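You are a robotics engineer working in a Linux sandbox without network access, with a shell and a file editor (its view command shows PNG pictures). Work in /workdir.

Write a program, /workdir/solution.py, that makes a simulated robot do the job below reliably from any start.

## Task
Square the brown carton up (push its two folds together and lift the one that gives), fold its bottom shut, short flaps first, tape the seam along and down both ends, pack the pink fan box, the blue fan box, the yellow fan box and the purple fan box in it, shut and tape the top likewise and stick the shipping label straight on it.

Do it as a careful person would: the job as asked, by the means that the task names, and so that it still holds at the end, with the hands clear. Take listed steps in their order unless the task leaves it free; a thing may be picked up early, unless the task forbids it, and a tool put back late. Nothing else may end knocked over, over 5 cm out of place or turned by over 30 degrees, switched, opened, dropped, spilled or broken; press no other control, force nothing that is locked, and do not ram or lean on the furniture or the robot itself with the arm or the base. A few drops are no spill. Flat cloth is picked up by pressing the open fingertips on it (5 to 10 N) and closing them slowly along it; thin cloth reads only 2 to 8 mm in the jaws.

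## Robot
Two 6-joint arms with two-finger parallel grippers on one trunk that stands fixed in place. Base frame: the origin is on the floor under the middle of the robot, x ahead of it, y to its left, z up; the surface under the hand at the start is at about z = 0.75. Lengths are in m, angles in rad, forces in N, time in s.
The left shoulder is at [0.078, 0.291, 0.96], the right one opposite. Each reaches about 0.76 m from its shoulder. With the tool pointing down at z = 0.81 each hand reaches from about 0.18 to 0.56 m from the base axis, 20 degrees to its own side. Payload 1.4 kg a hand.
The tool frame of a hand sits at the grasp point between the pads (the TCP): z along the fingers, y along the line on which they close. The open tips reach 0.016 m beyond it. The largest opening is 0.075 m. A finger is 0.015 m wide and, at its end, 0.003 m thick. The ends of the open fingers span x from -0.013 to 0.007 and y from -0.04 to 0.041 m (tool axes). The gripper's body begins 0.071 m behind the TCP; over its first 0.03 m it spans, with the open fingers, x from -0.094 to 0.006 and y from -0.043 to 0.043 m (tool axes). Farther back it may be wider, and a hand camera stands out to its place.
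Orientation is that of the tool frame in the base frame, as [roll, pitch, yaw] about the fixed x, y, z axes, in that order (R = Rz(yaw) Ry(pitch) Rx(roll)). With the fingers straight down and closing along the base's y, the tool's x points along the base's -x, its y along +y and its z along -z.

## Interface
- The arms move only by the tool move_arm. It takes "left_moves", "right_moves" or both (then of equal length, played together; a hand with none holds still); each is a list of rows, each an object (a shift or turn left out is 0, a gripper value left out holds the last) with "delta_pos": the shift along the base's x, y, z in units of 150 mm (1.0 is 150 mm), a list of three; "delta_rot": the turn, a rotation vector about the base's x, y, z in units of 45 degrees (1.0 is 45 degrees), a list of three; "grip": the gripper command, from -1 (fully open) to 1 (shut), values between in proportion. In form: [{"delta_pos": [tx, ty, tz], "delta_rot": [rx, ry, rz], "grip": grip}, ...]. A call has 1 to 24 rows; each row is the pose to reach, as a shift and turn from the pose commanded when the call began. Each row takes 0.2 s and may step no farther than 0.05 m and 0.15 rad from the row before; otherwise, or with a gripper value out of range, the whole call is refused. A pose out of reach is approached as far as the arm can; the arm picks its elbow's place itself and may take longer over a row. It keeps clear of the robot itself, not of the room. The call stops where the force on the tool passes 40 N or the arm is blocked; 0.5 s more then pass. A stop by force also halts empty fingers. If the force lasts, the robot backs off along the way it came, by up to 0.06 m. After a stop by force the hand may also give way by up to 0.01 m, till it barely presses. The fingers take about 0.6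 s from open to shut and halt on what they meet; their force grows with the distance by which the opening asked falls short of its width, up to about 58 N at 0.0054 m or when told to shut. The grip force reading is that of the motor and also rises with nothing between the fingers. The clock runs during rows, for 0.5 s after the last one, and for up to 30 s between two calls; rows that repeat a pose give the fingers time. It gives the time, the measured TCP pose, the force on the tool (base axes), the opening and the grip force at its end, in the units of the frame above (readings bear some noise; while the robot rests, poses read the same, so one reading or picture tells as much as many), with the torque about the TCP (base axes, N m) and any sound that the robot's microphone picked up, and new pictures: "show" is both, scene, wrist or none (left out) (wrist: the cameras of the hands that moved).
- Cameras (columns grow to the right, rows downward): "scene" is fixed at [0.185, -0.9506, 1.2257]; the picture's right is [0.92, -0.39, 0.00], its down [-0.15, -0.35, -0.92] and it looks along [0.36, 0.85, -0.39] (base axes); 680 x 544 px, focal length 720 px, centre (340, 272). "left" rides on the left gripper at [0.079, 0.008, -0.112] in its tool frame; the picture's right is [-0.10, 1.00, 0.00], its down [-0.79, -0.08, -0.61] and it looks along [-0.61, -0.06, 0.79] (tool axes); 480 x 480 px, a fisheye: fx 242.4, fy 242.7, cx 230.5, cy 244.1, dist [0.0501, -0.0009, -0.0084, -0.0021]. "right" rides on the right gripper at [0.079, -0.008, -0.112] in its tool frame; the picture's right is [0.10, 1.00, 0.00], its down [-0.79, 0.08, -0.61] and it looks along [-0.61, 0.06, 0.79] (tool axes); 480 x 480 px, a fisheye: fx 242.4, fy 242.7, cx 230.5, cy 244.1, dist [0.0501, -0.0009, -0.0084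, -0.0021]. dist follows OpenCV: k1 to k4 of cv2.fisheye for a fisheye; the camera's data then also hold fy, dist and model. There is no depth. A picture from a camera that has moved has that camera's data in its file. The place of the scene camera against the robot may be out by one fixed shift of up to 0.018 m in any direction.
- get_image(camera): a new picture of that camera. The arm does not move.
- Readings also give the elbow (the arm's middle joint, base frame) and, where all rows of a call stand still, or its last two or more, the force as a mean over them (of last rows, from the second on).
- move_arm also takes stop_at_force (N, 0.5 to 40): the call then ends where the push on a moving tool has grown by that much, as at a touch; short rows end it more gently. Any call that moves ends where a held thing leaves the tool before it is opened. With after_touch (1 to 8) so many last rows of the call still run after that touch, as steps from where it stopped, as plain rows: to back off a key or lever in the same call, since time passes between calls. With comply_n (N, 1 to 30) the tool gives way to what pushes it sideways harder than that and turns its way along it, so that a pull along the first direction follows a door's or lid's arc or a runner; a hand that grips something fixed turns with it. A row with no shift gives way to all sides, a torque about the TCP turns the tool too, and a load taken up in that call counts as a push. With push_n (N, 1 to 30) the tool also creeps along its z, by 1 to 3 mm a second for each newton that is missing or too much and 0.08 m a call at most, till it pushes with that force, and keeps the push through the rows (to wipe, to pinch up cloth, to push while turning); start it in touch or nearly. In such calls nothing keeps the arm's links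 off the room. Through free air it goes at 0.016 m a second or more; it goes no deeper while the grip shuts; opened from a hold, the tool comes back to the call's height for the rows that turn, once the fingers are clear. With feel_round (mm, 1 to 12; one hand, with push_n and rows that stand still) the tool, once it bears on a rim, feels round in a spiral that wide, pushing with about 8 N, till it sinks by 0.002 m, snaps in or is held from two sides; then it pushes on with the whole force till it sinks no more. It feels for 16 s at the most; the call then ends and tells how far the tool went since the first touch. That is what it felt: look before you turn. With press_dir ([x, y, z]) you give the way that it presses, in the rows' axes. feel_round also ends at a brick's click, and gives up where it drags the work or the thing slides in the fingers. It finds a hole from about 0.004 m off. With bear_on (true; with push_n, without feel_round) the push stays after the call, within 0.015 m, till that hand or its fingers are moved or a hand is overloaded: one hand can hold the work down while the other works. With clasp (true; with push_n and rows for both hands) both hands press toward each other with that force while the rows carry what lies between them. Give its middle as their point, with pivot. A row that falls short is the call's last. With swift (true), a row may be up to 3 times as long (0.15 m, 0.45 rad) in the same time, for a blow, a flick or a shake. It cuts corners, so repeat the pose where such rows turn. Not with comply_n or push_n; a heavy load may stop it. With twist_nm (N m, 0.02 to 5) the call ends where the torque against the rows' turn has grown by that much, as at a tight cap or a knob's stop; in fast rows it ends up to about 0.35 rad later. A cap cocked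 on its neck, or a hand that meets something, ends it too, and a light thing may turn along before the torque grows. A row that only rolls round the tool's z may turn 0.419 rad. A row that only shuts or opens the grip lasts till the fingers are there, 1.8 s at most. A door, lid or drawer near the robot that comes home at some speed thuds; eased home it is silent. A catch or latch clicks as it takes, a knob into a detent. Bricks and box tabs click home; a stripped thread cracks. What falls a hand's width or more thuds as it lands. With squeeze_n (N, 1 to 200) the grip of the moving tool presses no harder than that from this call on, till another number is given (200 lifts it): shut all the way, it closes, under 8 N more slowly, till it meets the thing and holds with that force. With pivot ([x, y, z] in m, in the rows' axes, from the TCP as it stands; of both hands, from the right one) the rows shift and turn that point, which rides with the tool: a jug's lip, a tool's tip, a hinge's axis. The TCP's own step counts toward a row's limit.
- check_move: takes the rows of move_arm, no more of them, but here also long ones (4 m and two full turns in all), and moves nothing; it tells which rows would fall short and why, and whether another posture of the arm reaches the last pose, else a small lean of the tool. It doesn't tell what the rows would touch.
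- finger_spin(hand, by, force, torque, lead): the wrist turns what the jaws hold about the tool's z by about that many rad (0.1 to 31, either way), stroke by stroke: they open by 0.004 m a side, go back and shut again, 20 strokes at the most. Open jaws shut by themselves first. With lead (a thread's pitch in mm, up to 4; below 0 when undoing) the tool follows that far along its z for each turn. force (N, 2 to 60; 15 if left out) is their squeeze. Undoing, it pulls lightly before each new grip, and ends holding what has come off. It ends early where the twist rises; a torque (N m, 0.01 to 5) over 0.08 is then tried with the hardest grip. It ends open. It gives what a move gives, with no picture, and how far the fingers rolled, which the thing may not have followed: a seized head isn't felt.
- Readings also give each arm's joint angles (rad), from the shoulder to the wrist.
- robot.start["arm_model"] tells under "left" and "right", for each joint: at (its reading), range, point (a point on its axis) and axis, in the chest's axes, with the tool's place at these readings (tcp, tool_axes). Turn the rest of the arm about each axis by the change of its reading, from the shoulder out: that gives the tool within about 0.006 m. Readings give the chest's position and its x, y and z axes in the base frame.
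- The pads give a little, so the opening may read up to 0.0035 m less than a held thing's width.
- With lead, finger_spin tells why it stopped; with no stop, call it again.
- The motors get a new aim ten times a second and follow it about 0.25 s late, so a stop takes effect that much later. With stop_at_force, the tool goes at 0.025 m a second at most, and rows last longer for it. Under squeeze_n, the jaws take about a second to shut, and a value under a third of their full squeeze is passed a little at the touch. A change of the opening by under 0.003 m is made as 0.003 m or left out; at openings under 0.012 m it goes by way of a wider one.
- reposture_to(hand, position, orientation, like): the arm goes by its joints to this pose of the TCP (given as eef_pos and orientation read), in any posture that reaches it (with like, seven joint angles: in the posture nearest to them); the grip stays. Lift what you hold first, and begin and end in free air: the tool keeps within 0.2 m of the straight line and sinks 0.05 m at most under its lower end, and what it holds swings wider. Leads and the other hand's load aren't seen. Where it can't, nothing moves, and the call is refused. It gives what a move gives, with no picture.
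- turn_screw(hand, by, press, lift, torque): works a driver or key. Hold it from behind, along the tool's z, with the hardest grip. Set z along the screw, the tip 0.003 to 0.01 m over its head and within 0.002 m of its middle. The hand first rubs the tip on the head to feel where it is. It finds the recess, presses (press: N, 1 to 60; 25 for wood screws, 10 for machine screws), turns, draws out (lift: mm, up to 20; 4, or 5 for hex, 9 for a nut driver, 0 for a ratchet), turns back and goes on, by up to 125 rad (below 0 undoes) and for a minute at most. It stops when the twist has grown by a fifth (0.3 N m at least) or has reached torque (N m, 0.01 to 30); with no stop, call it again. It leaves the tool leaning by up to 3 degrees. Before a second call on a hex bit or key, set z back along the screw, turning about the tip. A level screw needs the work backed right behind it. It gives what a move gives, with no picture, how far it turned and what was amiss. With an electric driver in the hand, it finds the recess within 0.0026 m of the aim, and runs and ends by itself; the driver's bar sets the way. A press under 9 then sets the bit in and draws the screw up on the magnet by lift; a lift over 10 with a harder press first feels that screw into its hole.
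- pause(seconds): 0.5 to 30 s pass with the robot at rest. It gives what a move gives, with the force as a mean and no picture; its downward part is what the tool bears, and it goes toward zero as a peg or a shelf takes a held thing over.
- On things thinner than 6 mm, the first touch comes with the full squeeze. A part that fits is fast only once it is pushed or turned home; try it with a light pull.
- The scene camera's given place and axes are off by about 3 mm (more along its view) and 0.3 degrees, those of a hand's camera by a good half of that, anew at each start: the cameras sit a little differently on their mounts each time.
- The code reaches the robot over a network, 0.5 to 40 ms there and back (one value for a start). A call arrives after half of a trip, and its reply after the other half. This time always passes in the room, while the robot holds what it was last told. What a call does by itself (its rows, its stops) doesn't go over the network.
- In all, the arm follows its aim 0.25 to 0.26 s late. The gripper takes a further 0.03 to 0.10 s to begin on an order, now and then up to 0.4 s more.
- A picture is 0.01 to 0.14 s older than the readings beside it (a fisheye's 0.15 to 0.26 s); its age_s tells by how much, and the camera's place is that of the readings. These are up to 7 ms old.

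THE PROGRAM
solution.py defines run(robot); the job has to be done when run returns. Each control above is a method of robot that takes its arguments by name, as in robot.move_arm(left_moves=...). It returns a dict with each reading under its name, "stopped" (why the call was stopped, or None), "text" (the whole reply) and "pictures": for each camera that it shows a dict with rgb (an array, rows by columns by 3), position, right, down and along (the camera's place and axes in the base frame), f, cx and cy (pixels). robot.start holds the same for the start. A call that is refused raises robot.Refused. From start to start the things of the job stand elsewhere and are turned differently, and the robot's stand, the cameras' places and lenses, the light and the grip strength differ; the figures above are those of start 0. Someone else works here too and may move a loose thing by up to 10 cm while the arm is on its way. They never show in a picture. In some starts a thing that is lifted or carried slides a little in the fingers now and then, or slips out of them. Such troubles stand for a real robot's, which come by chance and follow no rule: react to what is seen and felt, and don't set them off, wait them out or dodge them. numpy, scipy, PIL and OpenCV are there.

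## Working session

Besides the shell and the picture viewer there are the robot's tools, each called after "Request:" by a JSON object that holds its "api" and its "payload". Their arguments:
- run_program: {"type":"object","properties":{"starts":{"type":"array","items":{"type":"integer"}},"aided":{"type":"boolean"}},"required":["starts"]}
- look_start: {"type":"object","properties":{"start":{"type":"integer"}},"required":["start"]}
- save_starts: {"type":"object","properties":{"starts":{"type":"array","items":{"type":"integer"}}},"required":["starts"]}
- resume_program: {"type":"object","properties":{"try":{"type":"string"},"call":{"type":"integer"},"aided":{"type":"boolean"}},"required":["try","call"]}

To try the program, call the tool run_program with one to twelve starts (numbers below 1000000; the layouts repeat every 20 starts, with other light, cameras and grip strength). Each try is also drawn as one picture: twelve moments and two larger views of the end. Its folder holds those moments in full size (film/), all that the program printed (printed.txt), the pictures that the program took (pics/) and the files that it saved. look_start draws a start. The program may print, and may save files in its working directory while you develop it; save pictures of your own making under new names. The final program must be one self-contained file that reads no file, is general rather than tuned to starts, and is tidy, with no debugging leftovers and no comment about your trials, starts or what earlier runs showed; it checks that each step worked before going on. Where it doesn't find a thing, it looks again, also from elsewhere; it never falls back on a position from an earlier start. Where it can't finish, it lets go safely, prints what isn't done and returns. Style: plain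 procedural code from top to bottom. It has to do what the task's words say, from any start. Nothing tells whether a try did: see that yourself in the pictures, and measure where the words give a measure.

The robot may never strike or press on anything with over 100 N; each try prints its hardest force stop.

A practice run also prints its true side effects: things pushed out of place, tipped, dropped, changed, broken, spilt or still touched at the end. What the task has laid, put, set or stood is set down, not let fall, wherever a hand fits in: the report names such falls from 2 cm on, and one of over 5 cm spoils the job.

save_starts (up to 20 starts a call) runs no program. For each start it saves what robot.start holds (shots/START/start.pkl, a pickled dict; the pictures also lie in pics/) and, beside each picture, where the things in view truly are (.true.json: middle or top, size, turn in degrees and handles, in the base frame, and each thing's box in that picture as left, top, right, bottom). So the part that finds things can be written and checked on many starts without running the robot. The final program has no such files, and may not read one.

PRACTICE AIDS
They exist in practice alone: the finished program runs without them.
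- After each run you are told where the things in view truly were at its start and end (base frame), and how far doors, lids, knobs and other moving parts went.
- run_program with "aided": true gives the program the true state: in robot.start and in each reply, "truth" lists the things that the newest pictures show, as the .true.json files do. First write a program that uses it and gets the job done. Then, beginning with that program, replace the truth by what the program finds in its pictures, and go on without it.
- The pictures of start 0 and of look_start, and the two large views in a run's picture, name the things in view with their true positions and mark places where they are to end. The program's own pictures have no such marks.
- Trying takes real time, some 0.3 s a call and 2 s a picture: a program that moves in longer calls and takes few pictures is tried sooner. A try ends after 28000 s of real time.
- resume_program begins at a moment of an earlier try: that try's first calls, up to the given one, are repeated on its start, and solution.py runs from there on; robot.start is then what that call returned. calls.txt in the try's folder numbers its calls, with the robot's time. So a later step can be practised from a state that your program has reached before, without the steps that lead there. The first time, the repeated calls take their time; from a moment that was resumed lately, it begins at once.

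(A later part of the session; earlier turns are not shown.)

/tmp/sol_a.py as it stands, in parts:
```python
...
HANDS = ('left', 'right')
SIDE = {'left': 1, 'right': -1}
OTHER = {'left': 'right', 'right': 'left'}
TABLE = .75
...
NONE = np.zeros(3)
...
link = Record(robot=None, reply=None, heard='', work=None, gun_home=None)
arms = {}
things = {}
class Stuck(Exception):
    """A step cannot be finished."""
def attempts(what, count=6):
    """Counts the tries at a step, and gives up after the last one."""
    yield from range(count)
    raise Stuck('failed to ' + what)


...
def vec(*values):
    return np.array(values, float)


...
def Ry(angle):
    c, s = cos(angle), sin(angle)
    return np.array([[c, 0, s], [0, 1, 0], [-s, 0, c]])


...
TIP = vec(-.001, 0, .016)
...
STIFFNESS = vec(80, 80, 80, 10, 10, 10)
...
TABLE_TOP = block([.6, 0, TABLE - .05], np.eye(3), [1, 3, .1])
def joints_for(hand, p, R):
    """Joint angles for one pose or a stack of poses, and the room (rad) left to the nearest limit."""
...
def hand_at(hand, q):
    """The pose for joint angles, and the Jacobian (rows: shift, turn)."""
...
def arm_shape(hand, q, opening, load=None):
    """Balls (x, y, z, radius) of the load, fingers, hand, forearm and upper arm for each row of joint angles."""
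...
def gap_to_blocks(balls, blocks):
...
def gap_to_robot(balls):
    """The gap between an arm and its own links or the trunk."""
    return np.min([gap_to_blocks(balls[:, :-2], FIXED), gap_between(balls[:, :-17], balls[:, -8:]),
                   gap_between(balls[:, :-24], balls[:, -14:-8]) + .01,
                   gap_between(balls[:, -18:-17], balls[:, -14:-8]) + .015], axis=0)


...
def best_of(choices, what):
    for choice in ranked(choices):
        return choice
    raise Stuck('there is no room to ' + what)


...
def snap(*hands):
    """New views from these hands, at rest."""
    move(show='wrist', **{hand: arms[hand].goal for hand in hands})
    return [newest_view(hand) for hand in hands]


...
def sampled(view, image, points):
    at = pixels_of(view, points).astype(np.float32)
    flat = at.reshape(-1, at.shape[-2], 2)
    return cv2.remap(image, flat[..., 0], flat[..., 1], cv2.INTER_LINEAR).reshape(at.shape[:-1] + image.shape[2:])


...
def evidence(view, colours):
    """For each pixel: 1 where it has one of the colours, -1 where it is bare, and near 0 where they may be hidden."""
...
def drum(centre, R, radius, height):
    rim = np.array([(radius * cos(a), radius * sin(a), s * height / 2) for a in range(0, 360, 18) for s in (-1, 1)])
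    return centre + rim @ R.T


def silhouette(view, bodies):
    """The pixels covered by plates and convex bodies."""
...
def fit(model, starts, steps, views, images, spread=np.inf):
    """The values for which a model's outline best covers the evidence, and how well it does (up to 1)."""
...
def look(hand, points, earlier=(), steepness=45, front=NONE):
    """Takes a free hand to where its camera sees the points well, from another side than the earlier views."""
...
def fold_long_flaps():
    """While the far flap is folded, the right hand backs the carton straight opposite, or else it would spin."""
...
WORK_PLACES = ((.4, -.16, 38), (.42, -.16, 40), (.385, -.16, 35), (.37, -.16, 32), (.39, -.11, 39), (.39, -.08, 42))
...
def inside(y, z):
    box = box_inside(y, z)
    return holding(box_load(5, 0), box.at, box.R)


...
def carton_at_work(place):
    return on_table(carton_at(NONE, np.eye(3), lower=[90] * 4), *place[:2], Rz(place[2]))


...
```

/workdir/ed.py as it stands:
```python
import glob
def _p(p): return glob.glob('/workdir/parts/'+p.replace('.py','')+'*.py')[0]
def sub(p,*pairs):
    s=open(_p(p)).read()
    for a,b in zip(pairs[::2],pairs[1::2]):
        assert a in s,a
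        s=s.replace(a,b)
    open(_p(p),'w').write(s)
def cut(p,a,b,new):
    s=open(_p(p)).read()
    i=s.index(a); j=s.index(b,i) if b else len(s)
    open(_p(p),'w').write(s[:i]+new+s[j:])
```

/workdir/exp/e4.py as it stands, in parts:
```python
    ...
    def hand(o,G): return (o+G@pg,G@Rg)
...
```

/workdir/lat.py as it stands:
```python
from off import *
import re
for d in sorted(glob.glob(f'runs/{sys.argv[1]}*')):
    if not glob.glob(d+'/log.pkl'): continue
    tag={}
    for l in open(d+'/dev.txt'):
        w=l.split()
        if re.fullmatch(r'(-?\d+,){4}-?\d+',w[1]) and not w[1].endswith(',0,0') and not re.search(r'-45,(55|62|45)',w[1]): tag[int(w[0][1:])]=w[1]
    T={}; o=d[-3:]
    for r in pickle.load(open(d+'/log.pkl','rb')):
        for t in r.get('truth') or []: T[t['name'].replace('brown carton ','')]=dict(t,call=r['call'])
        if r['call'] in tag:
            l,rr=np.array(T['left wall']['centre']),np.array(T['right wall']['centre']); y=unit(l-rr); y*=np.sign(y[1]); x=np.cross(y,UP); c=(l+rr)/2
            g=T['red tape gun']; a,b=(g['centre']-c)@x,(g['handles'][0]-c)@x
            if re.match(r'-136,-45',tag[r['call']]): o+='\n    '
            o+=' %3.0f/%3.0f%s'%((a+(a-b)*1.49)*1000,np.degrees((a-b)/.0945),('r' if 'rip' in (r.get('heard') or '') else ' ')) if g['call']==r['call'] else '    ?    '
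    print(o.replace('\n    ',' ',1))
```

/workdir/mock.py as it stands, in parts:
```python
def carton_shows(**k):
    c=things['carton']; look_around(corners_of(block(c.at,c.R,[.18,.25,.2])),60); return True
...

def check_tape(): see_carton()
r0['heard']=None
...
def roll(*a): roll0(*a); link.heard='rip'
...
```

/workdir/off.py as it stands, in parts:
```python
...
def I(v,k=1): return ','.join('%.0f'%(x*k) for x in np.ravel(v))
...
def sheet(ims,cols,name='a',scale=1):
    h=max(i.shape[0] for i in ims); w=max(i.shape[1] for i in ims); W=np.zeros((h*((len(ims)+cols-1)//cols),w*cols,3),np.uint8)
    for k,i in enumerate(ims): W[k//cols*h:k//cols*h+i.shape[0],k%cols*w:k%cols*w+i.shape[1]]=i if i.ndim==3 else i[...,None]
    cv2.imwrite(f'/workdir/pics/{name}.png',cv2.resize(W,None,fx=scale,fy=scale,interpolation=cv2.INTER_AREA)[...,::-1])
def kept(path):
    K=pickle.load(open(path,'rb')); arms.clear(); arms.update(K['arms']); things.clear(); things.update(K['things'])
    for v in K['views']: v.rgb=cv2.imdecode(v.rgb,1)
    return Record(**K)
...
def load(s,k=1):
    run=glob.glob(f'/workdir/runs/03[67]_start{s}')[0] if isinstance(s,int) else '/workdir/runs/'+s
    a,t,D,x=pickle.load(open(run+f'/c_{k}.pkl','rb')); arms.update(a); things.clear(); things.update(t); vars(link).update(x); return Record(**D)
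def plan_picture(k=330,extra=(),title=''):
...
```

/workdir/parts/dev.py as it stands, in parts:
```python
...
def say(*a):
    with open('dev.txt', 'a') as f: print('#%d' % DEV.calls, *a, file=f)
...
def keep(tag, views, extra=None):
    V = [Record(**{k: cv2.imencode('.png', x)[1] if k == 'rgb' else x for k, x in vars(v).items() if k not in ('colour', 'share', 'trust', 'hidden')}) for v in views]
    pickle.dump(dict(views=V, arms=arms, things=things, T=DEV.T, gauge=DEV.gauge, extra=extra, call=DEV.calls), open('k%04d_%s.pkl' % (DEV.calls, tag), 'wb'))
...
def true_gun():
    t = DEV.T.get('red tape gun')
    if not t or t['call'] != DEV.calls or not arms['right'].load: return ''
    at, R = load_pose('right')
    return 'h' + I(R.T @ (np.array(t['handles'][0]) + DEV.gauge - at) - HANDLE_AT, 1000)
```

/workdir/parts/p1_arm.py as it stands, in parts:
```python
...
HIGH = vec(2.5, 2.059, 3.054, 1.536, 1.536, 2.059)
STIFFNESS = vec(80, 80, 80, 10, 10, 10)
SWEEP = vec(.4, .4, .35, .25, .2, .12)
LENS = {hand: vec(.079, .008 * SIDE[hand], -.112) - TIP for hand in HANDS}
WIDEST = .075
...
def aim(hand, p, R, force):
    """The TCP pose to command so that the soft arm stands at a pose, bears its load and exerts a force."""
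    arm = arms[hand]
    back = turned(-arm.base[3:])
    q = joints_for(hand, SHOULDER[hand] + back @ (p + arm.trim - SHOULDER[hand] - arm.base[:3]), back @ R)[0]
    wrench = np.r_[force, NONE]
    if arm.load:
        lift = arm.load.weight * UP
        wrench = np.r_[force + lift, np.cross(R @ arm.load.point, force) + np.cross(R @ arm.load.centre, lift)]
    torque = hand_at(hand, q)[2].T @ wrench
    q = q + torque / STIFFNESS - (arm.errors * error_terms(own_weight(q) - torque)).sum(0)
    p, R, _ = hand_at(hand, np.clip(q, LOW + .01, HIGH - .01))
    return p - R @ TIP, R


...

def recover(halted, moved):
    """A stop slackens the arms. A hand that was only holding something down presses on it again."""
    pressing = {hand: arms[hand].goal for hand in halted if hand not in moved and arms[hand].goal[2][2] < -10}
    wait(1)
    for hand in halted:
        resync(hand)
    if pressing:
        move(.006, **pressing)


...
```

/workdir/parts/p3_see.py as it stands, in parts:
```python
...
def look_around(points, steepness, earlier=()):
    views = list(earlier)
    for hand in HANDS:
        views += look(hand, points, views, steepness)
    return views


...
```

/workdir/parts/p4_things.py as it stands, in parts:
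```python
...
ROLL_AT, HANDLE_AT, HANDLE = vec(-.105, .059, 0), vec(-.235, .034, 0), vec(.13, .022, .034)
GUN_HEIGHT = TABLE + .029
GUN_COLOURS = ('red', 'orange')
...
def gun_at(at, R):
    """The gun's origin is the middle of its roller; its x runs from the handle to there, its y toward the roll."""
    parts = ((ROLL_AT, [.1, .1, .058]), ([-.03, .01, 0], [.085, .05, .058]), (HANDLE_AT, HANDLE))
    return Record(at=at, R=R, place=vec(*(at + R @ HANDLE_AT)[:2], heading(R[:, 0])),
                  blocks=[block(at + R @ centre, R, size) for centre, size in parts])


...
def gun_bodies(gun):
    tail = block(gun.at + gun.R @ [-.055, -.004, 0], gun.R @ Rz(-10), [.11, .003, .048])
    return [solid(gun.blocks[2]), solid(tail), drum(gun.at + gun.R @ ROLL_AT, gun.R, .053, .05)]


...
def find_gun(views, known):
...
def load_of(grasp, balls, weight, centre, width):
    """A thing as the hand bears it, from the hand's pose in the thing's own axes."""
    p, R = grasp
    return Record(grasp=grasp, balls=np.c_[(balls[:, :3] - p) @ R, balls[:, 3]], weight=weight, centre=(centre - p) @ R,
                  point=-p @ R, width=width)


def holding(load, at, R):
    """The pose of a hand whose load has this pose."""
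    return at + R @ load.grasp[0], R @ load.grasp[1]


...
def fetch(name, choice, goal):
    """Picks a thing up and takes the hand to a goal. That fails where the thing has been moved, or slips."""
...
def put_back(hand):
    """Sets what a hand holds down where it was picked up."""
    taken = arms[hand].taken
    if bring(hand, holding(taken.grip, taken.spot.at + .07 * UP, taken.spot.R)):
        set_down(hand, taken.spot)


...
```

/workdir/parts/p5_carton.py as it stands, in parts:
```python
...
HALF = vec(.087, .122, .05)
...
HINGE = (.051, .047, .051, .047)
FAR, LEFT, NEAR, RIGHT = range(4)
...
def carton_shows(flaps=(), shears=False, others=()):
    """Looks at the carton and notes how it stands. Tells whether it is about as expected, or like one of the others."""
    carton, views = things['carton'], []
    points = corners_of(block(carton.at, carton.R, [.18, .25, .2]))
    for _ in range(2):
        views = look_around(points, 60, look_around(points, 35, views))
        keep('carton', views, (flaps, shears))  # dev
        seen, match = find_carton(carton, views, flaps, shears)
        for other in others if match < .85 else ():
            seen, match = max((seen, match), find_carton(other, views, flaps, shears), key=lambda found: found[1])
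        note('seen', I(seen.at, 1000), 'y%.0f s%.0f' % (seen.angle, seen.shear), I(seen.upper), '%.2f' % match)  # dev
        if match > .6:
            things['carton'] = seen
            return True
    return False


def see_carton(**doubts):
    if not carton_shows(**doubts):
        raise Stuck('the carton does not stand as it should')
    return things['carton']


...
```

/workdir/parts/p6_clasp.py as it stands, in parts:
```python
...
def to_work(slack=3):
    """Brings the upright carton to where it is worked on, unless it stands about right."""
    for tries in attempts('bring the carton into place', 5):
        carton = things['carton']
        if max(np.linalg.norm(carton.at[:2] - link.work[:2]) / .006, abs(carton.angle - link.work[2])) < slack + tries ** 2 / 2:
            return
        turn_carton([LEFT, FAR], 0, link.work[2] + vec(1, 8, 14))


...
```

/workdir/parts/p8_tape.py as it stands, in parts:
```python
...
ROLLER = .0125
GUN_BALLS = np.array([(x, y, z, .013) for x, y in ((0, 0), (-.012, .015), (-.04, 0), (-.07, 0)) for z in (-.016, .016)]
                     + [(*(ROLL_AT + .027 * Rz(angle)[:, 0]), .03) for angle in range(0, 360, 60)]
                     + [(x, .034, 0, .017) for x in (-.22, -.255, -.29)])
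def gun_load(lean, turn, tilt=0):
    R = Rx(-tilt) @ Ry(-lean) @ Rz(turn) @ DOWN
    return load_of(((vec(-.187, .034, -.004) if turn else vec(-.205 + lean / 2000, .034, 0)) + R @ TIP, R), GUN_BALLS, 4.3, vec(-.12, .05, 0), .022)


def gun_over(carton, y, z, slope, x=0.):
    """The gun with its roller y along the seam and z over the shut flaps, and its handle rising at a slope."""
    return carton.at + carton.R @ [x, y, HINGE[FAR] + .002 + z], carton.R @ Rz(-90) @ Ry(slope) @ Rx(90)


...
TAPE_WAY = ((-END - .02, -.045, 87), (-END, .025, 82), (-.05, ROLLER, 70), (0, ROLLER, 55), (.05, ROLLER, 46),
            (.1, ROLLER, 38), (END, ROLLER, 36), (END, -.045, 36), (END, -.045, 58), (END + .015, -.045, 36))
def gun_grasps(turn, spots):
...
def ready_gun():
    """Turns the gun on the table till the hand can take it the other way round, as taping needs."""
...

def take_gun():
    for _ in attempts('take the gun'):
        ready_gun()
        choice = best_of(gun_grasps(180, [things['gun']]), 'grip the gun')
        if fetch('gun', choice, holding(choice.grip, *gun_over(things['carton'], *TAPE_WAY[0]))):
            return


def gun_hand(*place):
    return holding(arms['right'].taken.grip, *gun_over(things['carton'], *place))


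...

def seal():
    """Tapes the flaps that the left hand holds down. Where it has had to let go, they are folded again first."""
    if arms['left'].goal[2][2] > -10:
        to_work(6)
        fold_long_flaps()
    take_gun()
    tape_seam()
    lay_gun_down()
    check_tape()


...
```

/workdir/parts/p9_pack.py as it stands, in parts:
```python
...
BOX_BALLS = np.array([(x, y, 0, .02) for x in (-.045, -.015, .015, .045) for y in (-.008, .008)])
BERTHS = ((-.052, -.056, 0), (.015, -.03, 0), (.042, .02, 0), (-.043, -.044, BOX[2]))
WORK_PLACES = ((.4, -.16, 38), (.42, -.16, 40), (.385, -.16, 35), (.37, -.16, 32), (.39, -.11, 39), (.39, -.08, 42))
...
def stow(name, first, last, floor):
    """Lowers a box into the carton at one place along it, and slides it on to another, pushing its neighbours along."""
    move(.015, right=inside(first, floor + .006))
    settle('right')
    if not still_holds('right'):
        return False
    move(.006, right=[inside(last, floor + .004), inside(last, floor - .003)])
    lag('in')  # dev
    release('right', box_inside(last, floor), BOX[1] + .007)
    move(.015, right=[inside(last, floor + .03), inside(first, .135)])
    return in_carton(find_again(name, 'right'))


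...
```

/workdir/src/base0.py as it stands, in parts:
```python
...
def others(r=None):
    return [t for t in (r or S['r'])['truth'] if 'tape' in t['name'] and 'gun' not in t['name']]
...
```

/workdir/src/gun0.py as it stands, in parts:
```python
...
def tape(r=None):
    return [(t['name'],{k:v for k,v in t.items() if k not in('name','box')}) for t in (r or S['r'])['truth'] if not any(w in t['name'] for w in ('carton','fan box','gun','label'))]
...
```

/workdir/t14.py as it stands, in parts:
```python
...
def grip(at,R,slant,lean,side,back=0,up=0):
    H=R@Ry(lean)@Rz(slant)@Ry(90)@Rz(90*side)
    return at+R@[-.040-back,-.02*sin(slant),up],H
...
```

```bash
cd /workdir; rm -f pics/a.png; cat > v.py <<'E'
from off import *
ims=[]
for p in ['runs/067_start110/k0236_x.pkl','runs/065_start20/k0222_inhand.pkl','runs/065_start24/k0204_inhand.pkl']:
    K=kept(p); print(p,len(K.views))
    vr=[v for v in K.views if v.hand=='right'][0]
    (pp,R),g=vr.tool,arms['right'].load.grasp
    gun=gun_at(pp-R@g[1].T@g[0],R@g[1].T)
    for v in K.views:
        im=v.rgb.copy()
        cs=cv2.findContours(silhouette(v,gun_bodies(gun)[1:]),cv2.RETR_LIST,1)[0]; cv2.drawContours(im,cs,-1,(0,255,0),1)
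        cs=cv2.findContours(silhouette(v,[drum(gun.at,gun.R,ROLLER,.05)]),cv2.RETR_LIST,1)[0]; cv2.drawContours(im,cs,-1,(0,255,255),1)
        ims.append(im)
sheet(ims,2,scale=1.2)
E
python3 v.py
```

```text
runs/067_start110/k0236_x.pkl 2
runs/065_start20/k0222_inhand.pkl 1
runs/065_start24/k0204_inhand.pkl 1
```

View /workdir/pics/a.png

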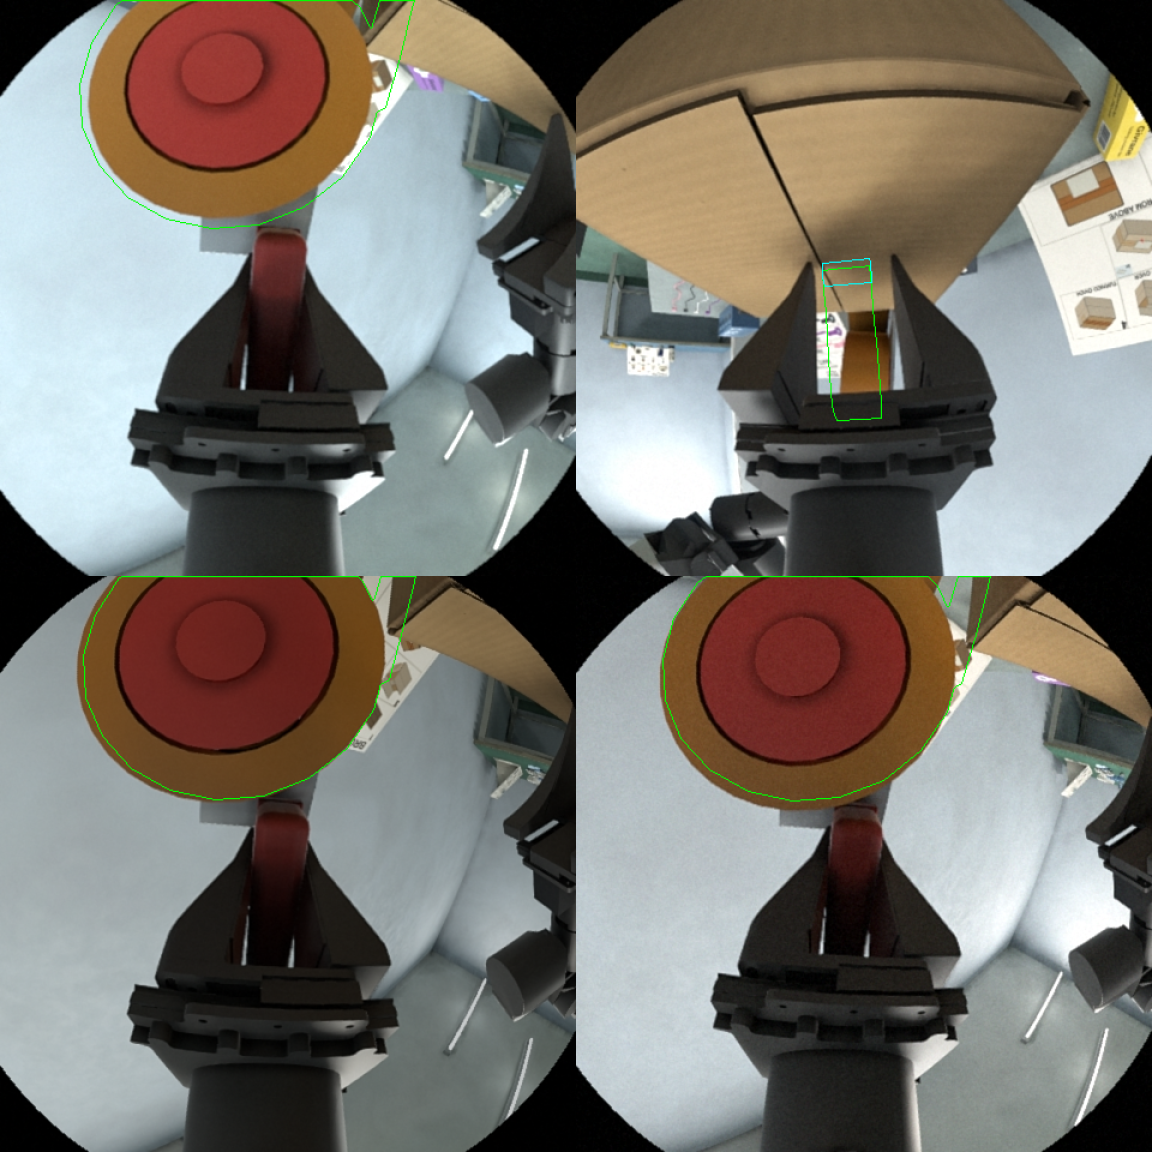

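```bash
cd /workdir; cat > e1.py <<'E'
from off import *
P=['runs/067_start110/k0236_x.pkl']+sorted(glob.glob('runs/065_*/k*inhand.pkl'))
print(len(P))
for p in P[::2]:
    K=kept(p)
    v=[v for v in K.views if v.hand=='right']
    if not v or not arms['right'].load or arms['right'].load.weight<4: continue
    v=v[0]
    (pp,R),g=v.tool,arms['right'].load.grasp
    def gun(x):
        G=R@(Ry(x[1])@g[1]).T
        gp=g[0]-g[1]@TIP+Ry(x[1])@g[1]@TIP+[x[0],x[2],0]
        return gun_at(pp-G@gp,G)
    o=p[5:22]
    t=K.T['red tape gun']
    for cols,rad in ((GUN_COLOURS,.053),(['red'],.0365)):
        im=evidence(v,cols)
        def model(x):
            G=gun(x); return [drum(G.at+G.R@(ROLL_AT+[0,0,.025]),G.R,rad,0)]
        x,m=fit(model,[NONE],[.003,3,.002],[v],[im])
        o+='  | %s %.2f'%(I(x*[1e4,10,1e4]),m)
    G=gun(NONE)
    d=G.R.T@(np.array(t['centre'])-t['handles'][0]); h=G.R.T@(np.array(t['handles'][0])+K.gauge-G.at)-HANDLE_AT
    print(o,' true %.1f'%np.degrees(np.arctan2(d[2],d[0])),I(d,1000),I(h,1000),t['call']==K.call)
E
python3 e1.py
```

```text
39
067_start110/k023  | -14,-22,12 1.00  | 0,0,0 0.99  true -6.8 92,17,-11 1,-10,18 True
065_start20/k0608  | 12,6,-6 1.00  | 0,30,0 1.00  true -1.2 94,19,-2 -4,-2,-11 True
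065_start24/k0625  | 15,0,0 1.00  | 30,30,0 1.00  true -0.3 93,17,-0 -0,4,-9 True
065_start26/k0616  | 14,11,-9 1.00  | 60,60,0 1.00  true -1.6 94,18,-3 -2,15,-8 True
065_start29/k0602  | -11,2,-3 1.00  | 0,30,0 1.00  true -1.0 94,18,-2 2,4,3 True
065_start31/k0619  | 14,-10,-6 1.00  | 30,30,0 1.00  true -1.6 94,18,-3 -1,9,-7 True
065_start32/k0601  | 13,15,-6 1.00  | 32,58,-7 1.00  true -1.1 94,18,-2 -3,-1,1 True
```

```bash
cd /workdir; sed -i 's/^    v=v\[0\]/    v=v[0]; v.balls=v.balls[:0]/; s/P\[::2\]/P/' e1.py; python3 e1.py
```

```text
39
067_start110/k023  | -7,-62,-9 0.99  | -6,-65,-13 0.99  true -6.8 92,17,-11 1,-10,18 True
065_start20/k0222  | -3,9,-13 0.99  | -0,12,-12 0.99  true -1.7 93,18,-3 -5,-3,-8 True
065_start20/k0608  | -5,-3,-12 0.99  | -1,-4,-15 0.99  true -1.2 94,19,-2 -4,-2,-11 True
065_start21/k0219  | -31,-6,2 0.99  | -30,-8,-3 0.99  true -2.0 93,18,-3 3,-0,-0 True
065_start24/k0204  | 28,-4,-6 0.98  | 36,-7,-13 0.99  true -0.0 93,17,-0 -2,4,-8 True
065_start24/k0625  | 22,-17,-10 0.98  | 31,-14,-17 0.99  true -0.3 93,17,-0 -0,4,-9 True
065_start26/k0217  | -7,26,-18 0.99  | -5,24,-20 0.99  true -1.5 93,17,-2 0,13,-6 True
065_start26/k0616  | 13,6,-15 0.99  | 17,7,-17 0.99  true -1.6 94,18,-3 -2,15,-8 True
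065_start29/k0219  | -16,0,-4 0.99  | -10,3,-6 0.99  true -0.4 93,16,-1 1,3,2 True
065_start29/k0602  | -23,0,-8 0.99  | -16,1,-9 0.99  true -1.0 94,18,-2 2,4,3 True
065_start31/k0222  | 1,15,-8 0.99  | 10,11,-12 0.99  true -0.8 93,17,-1 -1,7,-7 True
065_start31/k0619  | 9,-22,-19 0.99  | 16,-20,-25 0.99  true -1.6 94,18,-3 -1,9,-7 True
065_start32/k0222  | 13,6,-14 0.99  | 19,1,-17 0.99  true -1.4 93,17,-2 -4,-2,-0 True
065_start32/k0601  | -0,8,-15 0.99  | 8,6,-16 0.99  true -1.1 94,18,-2 -3,-1,1 True
```

```bash
cd /workdir; cat > e1.py <<'E'
from off import *
load(0)
for pl in WORK_PLACES:
  for dy in (-5,0,5):
    c=carton_at_work(vec(*pl)+[0,0,dy]); o=str(pl)+str(dy)
    for lean in (8,14,20,27,33):
        L=gun_load(lean,180)
        P=[holding(L,*gun_over(c,*w)) for w in TAPE_WAY]
        q,r=joints_for('right',np.array([p[0] for p in P]),np.array([p[1] for p in P]))
        b=arm_shape('right',q,.022)
        o+=' | %d: %.2f@%d %d %d'%(lean,r.min(),r.argmin(),gap_to_robot(b).min()*1000,gap_to_blocks(b,c.blocks+[TABLE_TOP]).min()*1000)
    print(o)
E
python3 e1.py; python3 lat.py 066 | cut -c1-150
```

```text
(0.4, -0.16, 38)-5 | 8: 0.41@3 15 31 | 14: 0.44@9 23 43 | 20: 0.38@9 32 55 | 27: 0.34@9 42 65 | 33: 0.34@9 50 64
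(0.4, -0.16, 38)0 | 8: 0.38@3 15 31 | 14: 0.47@3 23 43 | 20: 0.41@9 29 55 | 27: 0.37@9 32 65 | 33: 0.35@9 35 64
(0.4, -0.16, 38)5 | 8: 0.30@8 15 31 | 14: 0.40@8 20 43 | 20: 0.45@9 18 55 | 27: 0.39@9 17 65 | 33: 0.37@9 18 64
(0.42, -0.16, 40)-5 | 8: 0.44@7 20 31 | 14: 0.51@9 24 43 | 20: 0.44@9 32 55 | 27: 0.39@9 42 65 | 33: 0.37@9 52 64
(0.42, -0.16, 40)0 | 8: 0.37@8 16 31 | 14: 0.46@8 23 43 | 20: 0.48@9 32 55 | 27: 0.42@9 42 65 | 33: 0.40@9 45 64
(0.42, -0.16, 40)5 | 8: 0.28@8 15 31 | 14: 0.38@8 23 43 | 20: 0.48@8 32 55 | 27: 0.46@9 28 65 | 33: 0.42@9 29 64
(0.385, -0.16, 35)-5 | 8: 0.41@3 15 31 | 14: 0.38@9 23 43 | 20: 0.33@9 32 55 | 27: 0.30@9 42 65 | 33: 0.31@9 48 64
(0.385, -0.16, 35)0 | 8: 0.38@3 15 31 | 14: 0.41@9 23 43 | 20: 0.36@9 26 55 | 27: 0.32@9 29 65 | 33: 0.33@9 35 64
(0.385, -0.16, 35)5 | 8: 0.34@8 15 31 | 14: 0.44@3 13 43 | 20: 0.39@9 12 55 | 27: 0.35@9 12 65 | 33: 0.34@9 15 64
(0.37, -0.16, 32)-5 | 8: 0.38@9 15 31 | 14: 0.32@9 23 43 | 20: 0.28@9 32 55 | 27: 0.27@9 42 65 | 33: 0.30@9 48 64
(0.37, -0.16, 32)0 | 8: 0.38@3 15 31 | 14: 0.35@9 22 43 | 20: 0.31@9 24 55 | 27: 0.29@9 29 65 | 33: 0.31@9 34 64
(0.37, -0.16, 32)5 | 8: 0.34@3 10 31 | 14: 0.38@9 8 43 | 20: 0.33@9 8 55 | 27: 0.31@9 9 65 | 33: 0.32@9 14 64
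(0.39, -0.11, 39)-5 | 8: 0.49@9 15 31 | 14: 0.41@9 23 43 | 20: 0.36@9 32 55 | 27: 0.33@9 37 65 | 33: 0.33@9 40 64
(0.39, -0.11, 39)0 | 8: 0.46@3 15 31 | 14: 0.45@9 19 43 | 20: 0.39@9 18 55 | 27: 0.35@9 21 65 | 33: 0.34@9 27 64
(0.39, -0.11, 39)5 | 8: 0.42@3 11 31 | 14: 0.50@9 8 43 | 20: 0.43@9 6 55 | 27: 0.38@9 5 65 | 33: 0.37@9 7 64
(0.39, -0.08, 42)-5 | 8: 0.51@9 15 31 | 14: 0.44@9 23 43 | 20: 0.38@9 28 55 | 27: 0.34@9 29 65 | 33: 0.34@9 32 64
(0.39, -0.08, 42)0 | 8: 0.51@3 14 31 | 14: 0.48@9 12 43 | 20: 0.42@9 10 55 | 27: 0.37@9 15 65 | 33: 0.36@9 18 64
(0.39, -0.08, 42)5 | 8: 0.45@7 4 31 | 14: 0.53@9 2 43 | 20: 0.46@9 0 55 | 27: 0.41@9 -2 65 | 33: 0.38@9 1 64
102    3/  1r   2/  1r   3/  1r   3/ -0r   5/  0r   5/  0 
       1/  2r  -2/  1r  -4/  0r  -4/ -1r  -2/ -0r   1/  0 
105   -3/ -0r  -4/ -1r  -4/ -2r   0/ -4r   6/ -3r   6/ -3 
       1/  0r  -1/ -1r  -7/ -2r  -6/ -2r  -2/ -1r  -1/ -1 
       1/ -0r   2/ -0r  -5/ -2r  -6/ -2r   1/ -0r   0/ -0r
107    3/  0r  -0/ -0r   3/ -0r   1/ -1r  -1/ -8   -2/ -7 
       4/  0r  -1/ -0r  -3/ -0r  -6/ -0r  -6/ -7   -8/ -7 
      -9/ -0r  -9/ -0r -11/ -0r -13/ -0  -10/  1r -11/  1r
      19/  5r  12/  3r  12/  5r  -4/  7r  -5/  7r  -5/  7 
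108    5/  0r   3/ -0r   1/ -1r   3/ -2r  -2/ -5   -3/ -5 
      13/  4r  10/  3r  10/  3r  11/  3r  12/ -3   12/ -3 
      -0/  0r  -3/ -0r  -5/ -1r  -9/ -2r  -6/ -1r  -7/ -1 
110   29/  7   25/  6 
      31/  8   25/  6 
      29/  7   25/  6 
      -7/ -0  -10/ -1 
      -6/  0r -10/ -1 
113    7/  1r   4/  0r   3/ -1r   6/ -1r  10/ -1r   9/ -2 
114    7/  4r   6/  3r   2/  1r  18/  0r  28/  2   27/  1 
      -3/ -0r  -5/ -0r  -4/ -1r  -4/ -2r  -2/ -1r  -4/ -2 
115  -20/ -0r -21/ -1r -22/ -4r   1/ -6r   6/ -6r   7/ -6 
       3/  0r   3/  0r  -3/ -1r  -2/ -1r   1/  0r  -2/ -1 
      -0/  0r  -0/  0r  -6/ -1r  -4/ -1r  -4/ -1r  -4/ -1 
       5/  1r   1/  0r  -5/ -1r  -4/ -0r  -2/  0r  -3/ -0 
116   -7/  0r  -8/  0r -13/ -2r   6/ -2r   9/ -2r   9/ -1 
117    2/  1r  -1/  0r  -2/ -1r   1/ -1r   4/ -1r   4/ -1 
      -1/  1r  -4/ -0r  -9/ -1r  -5/ -0r -11/ -2   -8/ -1 
       2/  1r  -1/ -0r  -6/ -1r  -6/ -0r -10/ -1  -10/ -1 
      -1/  0r  -3/  0r  -8/ -1r  -4/ -0r  -9/ -1   -9/ -1 
119    7/  3r   6/  3r   6/  1r  14/  1r  23/  4   23/  4 
      -7/  1r -10/  0  -14/ -1r  -8/  0r  -3/  0r  -2/  1r
```

```bash
cd /workdir; cat > e1.py <<'E'
from off import *
for d in sorted(glob.glob('runs/066_*')):
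    F=sorted(glob.glob(d+'/k*.pkl')); o=''
    for i,p in enumerate(F):
        if 'taped' not in p: continue
        if 'taped' not in F[i-1]:
            K=kept(F[i-1]); V=K.views; K=kept(p); c=things['carton']
            pts=c.at+np.array([[(x,y,HINGE[FAR]+.002) for y in np.linspace(-.11,.11,15)] for x in (-.008,.008)])@c.R.T
            def T(v): return sampled(v,cv2.dilate(evidence(v,['orange']),np.ones((5,5))),pts)>.3
            a=np.any([T(v) for v in V],0); o+='\n'+d[-3:]+' '+p[-15:-10]+' see '+''.join(map(str,a.sum(0)))
        K=kept(p)
        if K.views: o+=' %s '%K.views[-1].hand[0]+''.join(map(str,T(K.views[-1]).sum(0)))
    print(o,end='')
E
python3 e1.py
```

```text
102 k0267 see 222222222222220 l 222222222222220 r 222222222220000
102 k0678 see 222222222222222 l 222222222222222 r 000000122222222 r 002222222222000
105 k0237 see 222222222222222 l 222222222222222 r 222222222222222
105 k0674 see 222222222222222 l 222222222222222 r 000112012222222 r 000012222222222 r 000000001111111
105 k0778 see 222222222222222 l 222222222222222 r 112111002222222 r 000022222222222
107 k0255 see 222222222222220 l 222222222222221 l 222222222222221 l 000000000000000
107 k0375 see 222222222222221 l 222222222222221 l 222222222222221 l 000000000000000
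107 k0501 see 222222222222221 l 222222222222221 l 222222222222221 l 000000000000000 r 222222221000000 r 000000222211100
107 k1059 see 222222222222222 l 222222222222222 r 222222222111100 r 000000222222221
108 k0254 see 222222222222222 l 222222222222222 l 000000000000002 l 222222222222222
108 k0375 see 222222222222222 l 222222222222222 l 000000000000001 l 222222222222222
108 k0491 see 222222222222222 l 222222222222222 r 222222222222220
113 k0265 see 222222222222222 l 222222222222222 r 222222210000000 r 000000000000000
114 k0249 see 222222222200000 l 222222222200000 l 000000222200000 l 000000000000000
114 k0348 see 222222222222222 l 222222222222222 r 222221222221000
115 k0241 see 222222222222222 l 222222222222222 r 222221222222100
115 k0683 see 222222222222222 l 222222222222222 r 000000000000011 r 000000001122222 r 000000000000000
115 k0806 see 222222222222222 l 222222222222222 r 000000000000111 r 000000001122222 r 000000000000000
115 k0929 see 222222222222222 l 222222222222222 r 000000000000011 r 000000001112222 r 000000000000000
116 k0245 see 222222222222222 l 222222222222222 r 222222222222200
117 k0306 see 222222222222222 l 222222222222222 r 222222211001222 r 000000000000000
117 k0726 see 222222222222221 l 222222222222222 l 222222222222222 l 222222222222222
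117 k0828 see 222222222222222 l 222222222222222 l 112222222222222 l 222222222222222
117 k0948 see 222222222222222 l 222222222222222 l 222222222222222 l 222222222222222
118 k0254 see 222222222222222 l 222222222222222 l 001222221122222 l 012222222100000
118 k0374 see 222222222222222 l 222222222222222 r 222221000000000 r 000000011111111
118 k0763 see 222222222222222 l 222222222222222 r 222222222222210 r 000000022222222
119 k0350 see 222222222222221 l 222222222222221 l 000000122222221 l 000000000000000
119 k0451 see 222222222222222 l 222222222222222 r 222222222222222 r 000000000000000
```

```bash
cd /workdir; rm -rf /tmp/parts_066; cp -r parts /tmp/parts_066; cat > e1.py <<'E'
from ed import *
sub('p1_arm',"STIFFNESS = vec(80, 80, 80, 10, 10, 10)\n","STIFFNESS = vec(80, 80, 80, 10, 10, 10)\nMOST_GIVE = .17\n",
"""    torque = hand_at(hand, q)[2].T @ wrench
    q = q + torque""","""    torque = hand_at(hand, q)[2].T @ wrench
    torque = torque / max(1, abs(torque / STIFFNESS).max() / MOST_GIVE)
    q = q + torque""",
'''def recover(halted, moved):''','''def presses(hand):
    return arms[hand].goal[2][2] < -10


def recover(halted, moved):''',
"if hand not in moved and arms[hand].goal[2][2] < -10}","if hand not in moved and presses(hand)}")
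sub('p3_see',"        views += look(hand, points, views, steepness)","        views += look(OTHER[hand] if presses(hand) else hand, points, views, steepness)")
sub('p5_carton','''"""Looks at the carton and notes how it stands. Tells whether it is about as expected, or like one of the others."""''',
'''"""Looks at the carton and notes how it stands. Gives the views if it is about as expected or like one of the others."""''',
"""            things['carton'] = seen
            return True
    return False""","""            things['carton'] = seen
            return views
    return []""",
"""    if not carton_shows(**doubts):
        raise Stuck('the carton does not stand as it should')
    return things['carton']""","""    views = carton_shows(**doubts)
    if not views:
        raise Stuck('the carton does not stand as it should')
    return views""")
sub('p6_clasp',"link.work[2] + vec(1, 8, 14))","link.work[2] + vec(1, 4, 8, 14)[:max(2, 4 - tries)])")
sub('p9_pack',"(.015, -.03, 0), (.042, .02, 0)","(.015, -.042, 0), (.042, .012, 0)",
"""inside(first, floor + .006))""","""inside(first, floor + .008))""","[inside(last, floor + .004),","[inside(last, floor + .008),")
cut('p8_tape','def take_gun():','def gun_hand','''def lean_on_gun(expected):
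    """The gun may sag between the pads. How far the hand leans on it then shows in the size of the roll."""
    view, = snap('right')
    view.balls = view.balls[:0]

    def roll_face(x):
        p, grasp = gun_load(x[0], 180).grasp
        R = view.tool[1] @ grasp.T
        return [drum(view.tool[0] + R @ (ROLL_AT + [x[1], x[2], .025] - p), R, ROLL, 0)]

    x, match = fit(roll_face, [vec(expected, 0, 0)], [3, .003, .002], [view], [evidence(view, GUN_COLOURS)])
    keep('inhand', [view]); say('lean', expected, I(x * [1, 1000, 1000]), '%.2f' % match, true_gun())  # dev
    return x[0] if match > .8 and abs(x[0] - expected) > 3 else expected


def take_gun():
    """Brings the gun to the carton's right end. Where it has slid in the fingers, it is laid down and taken anew."""
    for tries in attempts('take the gun'):
        ready_gun()
        choice = best_of(gun_grasps(180, [things['gun']]), 'grip the gun')
        if fetch('gun', choice, holding(choice.grip, *gun_over(things['carton'], *TAPE_WAY[0]))):
            lean = lean_on_gun(choice.grip.lean)
            arms['right'].load = arms['right'].taken.grip = gun_load(lean, 180)
            if abs(lean - choice.grip.lean) < 10 + 3 * tries:
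                return
            put_back('right')


''')
sub('p8_tape',"""    return load_of(((vec(-.187, .034, -.004) if turn else vec(-.205 + lean / 2000, .034, 0)) + R @ TIP, R), GUN_BALLS, 4.3, vec(-.12, .05, 0), .022)
""","""    pads = vec(-.187, .034, -.004) if turn else vec(-.205 + lean / 2000, .034, 0)
    return Record(lean=lean, **vars(load_of((pads + R @ TIP, R), GUN_BALLS, 4.3, vec(-.12, .05, 0), HANDLE[1])))
""","if arms['left'].goal[2][2] > -10:","if not presses('left'):","""        fold_long_flaps()
    take_gun()""","""        fold_long_flaps()
    see_carton()
    take_gun()""")
sub('p4_things',"GUN_HEIGHT = TABLE","ROLL = .053\nGUN_HEIGHT = TABLE","gun.R, .053, .05)","gun.R, ROLL, .05)")
cut('p8_tape','def check_tape():','def seal','''def taped(views, points):
    """The share of the points at which some view shows tape."""
    return np.any([sampled(view, cv2.dilate(evidence(view, ['orange']), np.ones((5, 5))), points) > .3 for view in views], 0).mean()


def check_tape():
    """Looks for the tape along the seam and down both ends of the carton."""
    def strip(ys, depths):
        return carton.at + np.array(list(product((-.008, .008), ys, HINGE[FAR] - depths))) @ carton.R.T

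    views = see_carton()
    carton = things['carton']
    link.robot.get_image(camera='scene'); say('tape seam', I(taped(views, strip(np.linspace(-.11, .11, 16), vec(-.002))), 100))  # dev
    if taped(views, strip(np.linspace(-.11, .11, 16), vec(-.002))) < .85:
        raise Stuck('the tape does not cover the seam')
    for hand in HANDS:
        end, views = strip([SIDE[hand] * (HALF[1] + .002)], np.linspace(.01, .03, 8)), []
        for _ in attempts('tape the %s end of the carton' % hand, 3):
            views += look(hand, strip(SIDE[hand] * vec(.04, .12), vec(0, .03)), views, 45, SIDE[hand] * carton.R[:, 1])
            keep('taped', views, end); say('tape', hand, I(taped(views, end), 100))  # dev
            if taped(views, end) > .7:
                break


''')
E
python3 e1.py; grep -n "see_carton()" parts/p*.py; grep -n "gun" runs/066_start110/dev.txt | tail -20; grep -n "gun\|FAIL" runs/060_start18/dev.txt | tail; grep -n "gun\|STOP" runs/066_start107/dev.txt | cut -c1-140 | tail -30
```

```text
parts/p8_tape.py:160:    views = see_carton()
parts/p8_tape.py:179:    see_carton()
20:#85 again gun 1 0.90 -1,-1,-1
21:#90 pick gun -1,-0,-2 0,0,-1 54
22:#97 down gun 240,-500,30 1,-1,2 0,-0,-3
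23:#101 again gun 1 0.90 2,3,1
85:#222 again gun 1 0.78 -4,-5,0
86:#224 pick gun -1,-1,1 1,0,1 21
97:#251 down gun 238,-502,31 20,3,15 -0,0,1
98:#255 again gun 1 0.86 19,8,-1
99:#257 again gun 2 0.79 21,9,-1
128:#314 again gun 1 0.78 -0,0,-0
129:#317 pick gun -0,-1,-0 0,0,-0 28
138:#332 TROUBLE the gun is off its way seal:1804 tape_seam:1759 roll:1730
140:#346 down gun 259,-493,30 2,-2,1 -1,2,-3
141:#350 again gun 1 0.79 2,-5,2
170:#407 again gun 1 0.79 1,-1,-0
171:#409 pick gun 0,1,-0 -0,0,1 22
173:#417 again gun 1 0.00 194,128,-285
174:#419 again gun 2 0.71 -74,-164,-76
175:#419 TROUBLE there is no room to move the gun seal:1803 take_gun:1716 ready_gun:1711 parking_spot:1698
20:#84 again gun 1 0.90 -0,3,-1
21:#87 pick gun -1,-1,0 0,0,0 32
22:#94 down gun 500,-500,50 7,-1,7 1,-1,-2
75:#189 == 7 take_gun t=379
76:#194 again gun 1 0.78 3,-3,-1
77:#199 pick gun -0,-0,-2 2,-1,-0 27
80:#205 again gun 1 0.00 14,46,-7
81:#207 again gun 2 0.62 131,-212,263
82:#207 FAIL Stuck there is no room to move the gun take_gun:1670 ready_gun:1665 parking_spot:1652 best_of:495
137:#325 again gun 1 0.82 -1,0,-0
138:#327 pick gun -0,-1,1 0,0,1 32
149:#341 STOP stopped in row 15 (left hand): the arm was blocked (hand on something outside); the commanded pose is now the measured one
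162:#360 down gun 220,-527,31 2,0,4 -0,2,-2
163:#364 again gun 1 0.82 3,-2,0
197:#441 again gun 1 0.82 0,-1,0
198:#444 pick gun 0,-0,1 0,-1,1 30
199:#446 STOP stopped in row 6 (right hand): the held thing left the tool; the commanded pose is now the measured one
200:#450 again gun 1 0.80 -45,-45,6
201:#452 again gun 2 0.72 -47,-42,4
202:#455 again gun 1 0.81 -1,1,-1
203:#457 pick gun -1,-0,-1 -0,1,1 17
228:#486 down gun 225,-539,34 1,-3,2 1,0,-4
229:#490 again gun 1 0.82 1,-4,1
362:#893 again gun 1 0.82 0,-1,1
363:#896 pick gun -1,1,-0 0,-0,1 14
364:#901 TROUBLE the gun is off its way seal:1804 tape_seam:1753 roll:1730
365:#910 down gun 226,-545,35 14,-2,13 -1,0,-0
366:#914 again gun 1 0.87 87,36,-1
367:#916 again gun 2 0.76 87,35,-0
389:#963 STOP stopped in row 1 (left hand): the arm was blocked (hand on something outside); the commanded pose is now the measured one
411:#1008 again gun 1 0.84 -2,-1,0
412:#1011 pick gun 0,-1,0 1,-0,1 41
437:#1044 down gun 311,-511,35 9,-4,10 0,-1,-2
438:#1048 again gun 1 0.87 12,-5,1
443:#1063 == 13 put_gun_back t=2057
444:#1067 again gun 1 0.92 -0,1,-1
445:#1070 pick gun -0,-1,1 0,1,0 75
446:#1075 down gun 472,-480,-10 4,0,2 1,-0,-4
447:#1079 again gun 1 0.89 10,-2,-1
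```

```bash
cd /workdir; rm -f pics/a.png; cat > v.py <<'E'
from off import *
ims=[]
for p in ['runs/066_start110/k0419_gun.pkl','runs/060_start18/k0207_gun.pkl']:
    K=kept(p); t=K.T['red tape gun']; print(t['centre'],t['handles'],t.get('tilt'),t['yaw'])
    things['gun']=g=find_gun(K.views,[things['gun'].place])[0]; print(g.place, link.work)
    ims.append(plan_picture(k=450,title=p[5:18]))
    link.work=vec(*things['carton'].at[:2],38)
    print([I(c.room,1000) for t in (0,180) for c in gun_grasps(t,[g])])
sheet(ims,2)
E
python3 v.py
```

```text
[0.461, -0.494, 0.989] [[0.457, -0.559, 1.059]] 75 82.0
[ 0.485 -0.602 44.948] None
['-54', '-31', '-56', '-53']
[0.553, -0.378, 1.124] [[0.578, -0.453, 1.176]] 80 105.0
[ 0.718 -0.539 89.614] [ 0.399 -0.156 38.   ]
['-165', '-195', '-254', '-244']
```

View /workdir/pics/a.png

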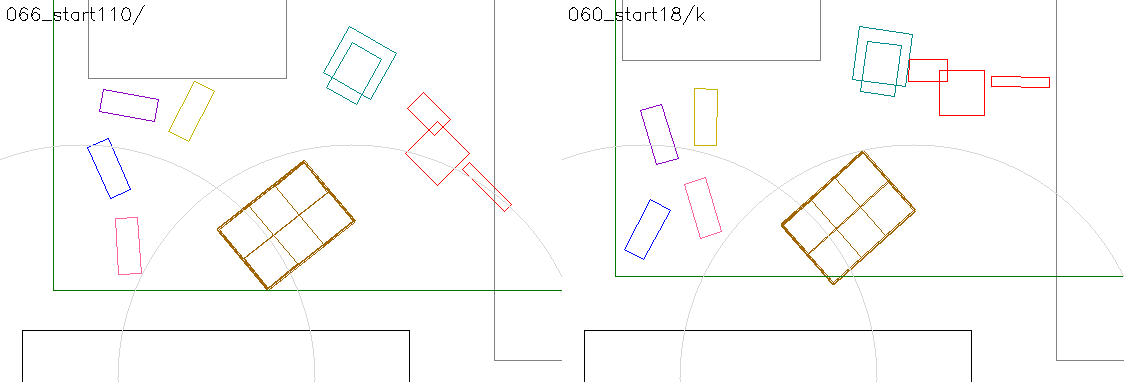

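```bash
cd /workdir; rm -f pics/a.png; cat > v.py <<'E'
from off import *
ims=[]
for p in ['runs/066_start110/k0419_gun.pkl','runs/060_start18/k0207_gun.pkl']:
    K=kept(p); g=find_gun(K.views,[things['gun'].place])[0]
    for v in K.views:
        im=v.rgb.copy(); cs=cv2.findContours(silhouette(v,gun_bodies(g)),cv2.RETR_LIST,1)[0]; cv2.drawContours(im,cs,-1,(0,255,0),1); ims.append(im)
    L=pickle.load(open(p.rsplit('/',1)[0]+'/log.pkl','rb'))
    for r in L:
        if K.call-12<r['call']<K.call+25:
            t=[t for t in r.get('truth') or [] if t['name']=='red tape gun']
            if t or r['call']<=K.call: print(r['call'],r['t'],I(r['right_eef_pos'],1000),I(r['right_gripper_width'],1000),r['stopped'],r.get('heard'),[(t['centre'],t['handles'],t.get('tilt'),t['yaw']) for t in t])
sheet(ims,4,scale=.7)
E
python3 v.py | cut -c1-170
```

```text
408 813.8 296,-458,845 50 None None [([0.313, -0.434, 0.779], [[0.241, -0.496, 0.779]], 0, 30.0)]
409 816.1 295,-460,774 50 None None [([0.313, -0.434, 0.779], [[0.241, -0.496, 0.779]], 0, 30.0)]
410 817.5 296,-460,774 22 None None [([0.314, -0.435, 0.779], [[0.242, -0.498, 0.779]], 0, 31.0)]
411 819.3 299,-461,844 22 None None [([0.316, -0.436, 0.848], [[0.245, -0.499, 0.848]], 0, 31.0)]
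412 825.4 482,-512,1014 22 None None [([0.461, -0.494, 0.989], [[0.457, -0.559, 1.059]], 75, 82.0)]
413 828.8 542,-433,1064 0 stopped in row 13 (right hand): the held thing left the tool; the commanded pose is now the measured one None []
414 830.2 542,-433,1064 0 None None []
415 834.8 542,-433,1064 0 None None []
416 835.5 542,-433,1064 0 None None []
417 836.2 542,-433,1064 0 None None []
418 839.0 367,-295,990 0 None None []
419 839.7 367,-295,990 0 None None []
426 856.5 354,-297,1024 20 None None [([0.503, -0.504, 0.799], [[0.476, -0.594, 0.782]], 90, 73.0)]
427 858.4 269,-438,987 20 None None [([0.503, -0.504, 0.799], [[0.476, -0.594, 0.782]], 90, 73.0)]
428 863.5 269,-438,987 20 None None [([0.503, -0.504, 0.799], [[0.476, -0.594, 0.782]], 90, 73.0)]
429 864.2 269,-438,987 20 None None [([0.503, -0.504, 0.799], [[0.476, -0.594, 0.782]], 90, 73.0)]
196 390.9 533,-467,779 50 None None [([0.553, -0.421, 0.779], [[0.505, -0.503, 0.779]], 0, 49.0)]
197 391.6 533,-467,775 50 None None [([0.553, -0.421, 0.779], [[0.505, -0.503, 0.779]], 0, 49.0)]
198 392.3 538,-469,778 50 None None [([0.553, -0.421, 0.779], [[0.505, -0.503, 0.779]], 0, 49.0)]
199 393.0 536,-468,776 50 None None [([0.553, -0.421, 0.779], [[0.505, -0.503, 0.779]], 0, 49.0)]
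200 394.1 536,-468,775 22 None None [([0.553, -0.421, 0.779], [[0.505, -0.503, 0.779]], 0, 49.0)]
201 395.9 536,-467,843 22 None None [([0.553, -0.421, 0.844], [[0.505, -0.503, 0.844]], 0, 49.0)]
202 402.0 571,-410,1157 22 None None [([0.553, -0.378, 1.124], [[0.578, -0.453, 1.176]], 80, 105.0)]
203 407.6 576,-334,1102 0 stopped in row 24 (right hand): the held thing left the tool; the commanded pose is now the measured one thud []
204 408.4 576,-334,1102 0 None None []
205 409.1 576,-334,1102 0 None None []
206 412.0 382,-299,997 0 None None []
207 412.7 381,-299,997 0 None None []
```

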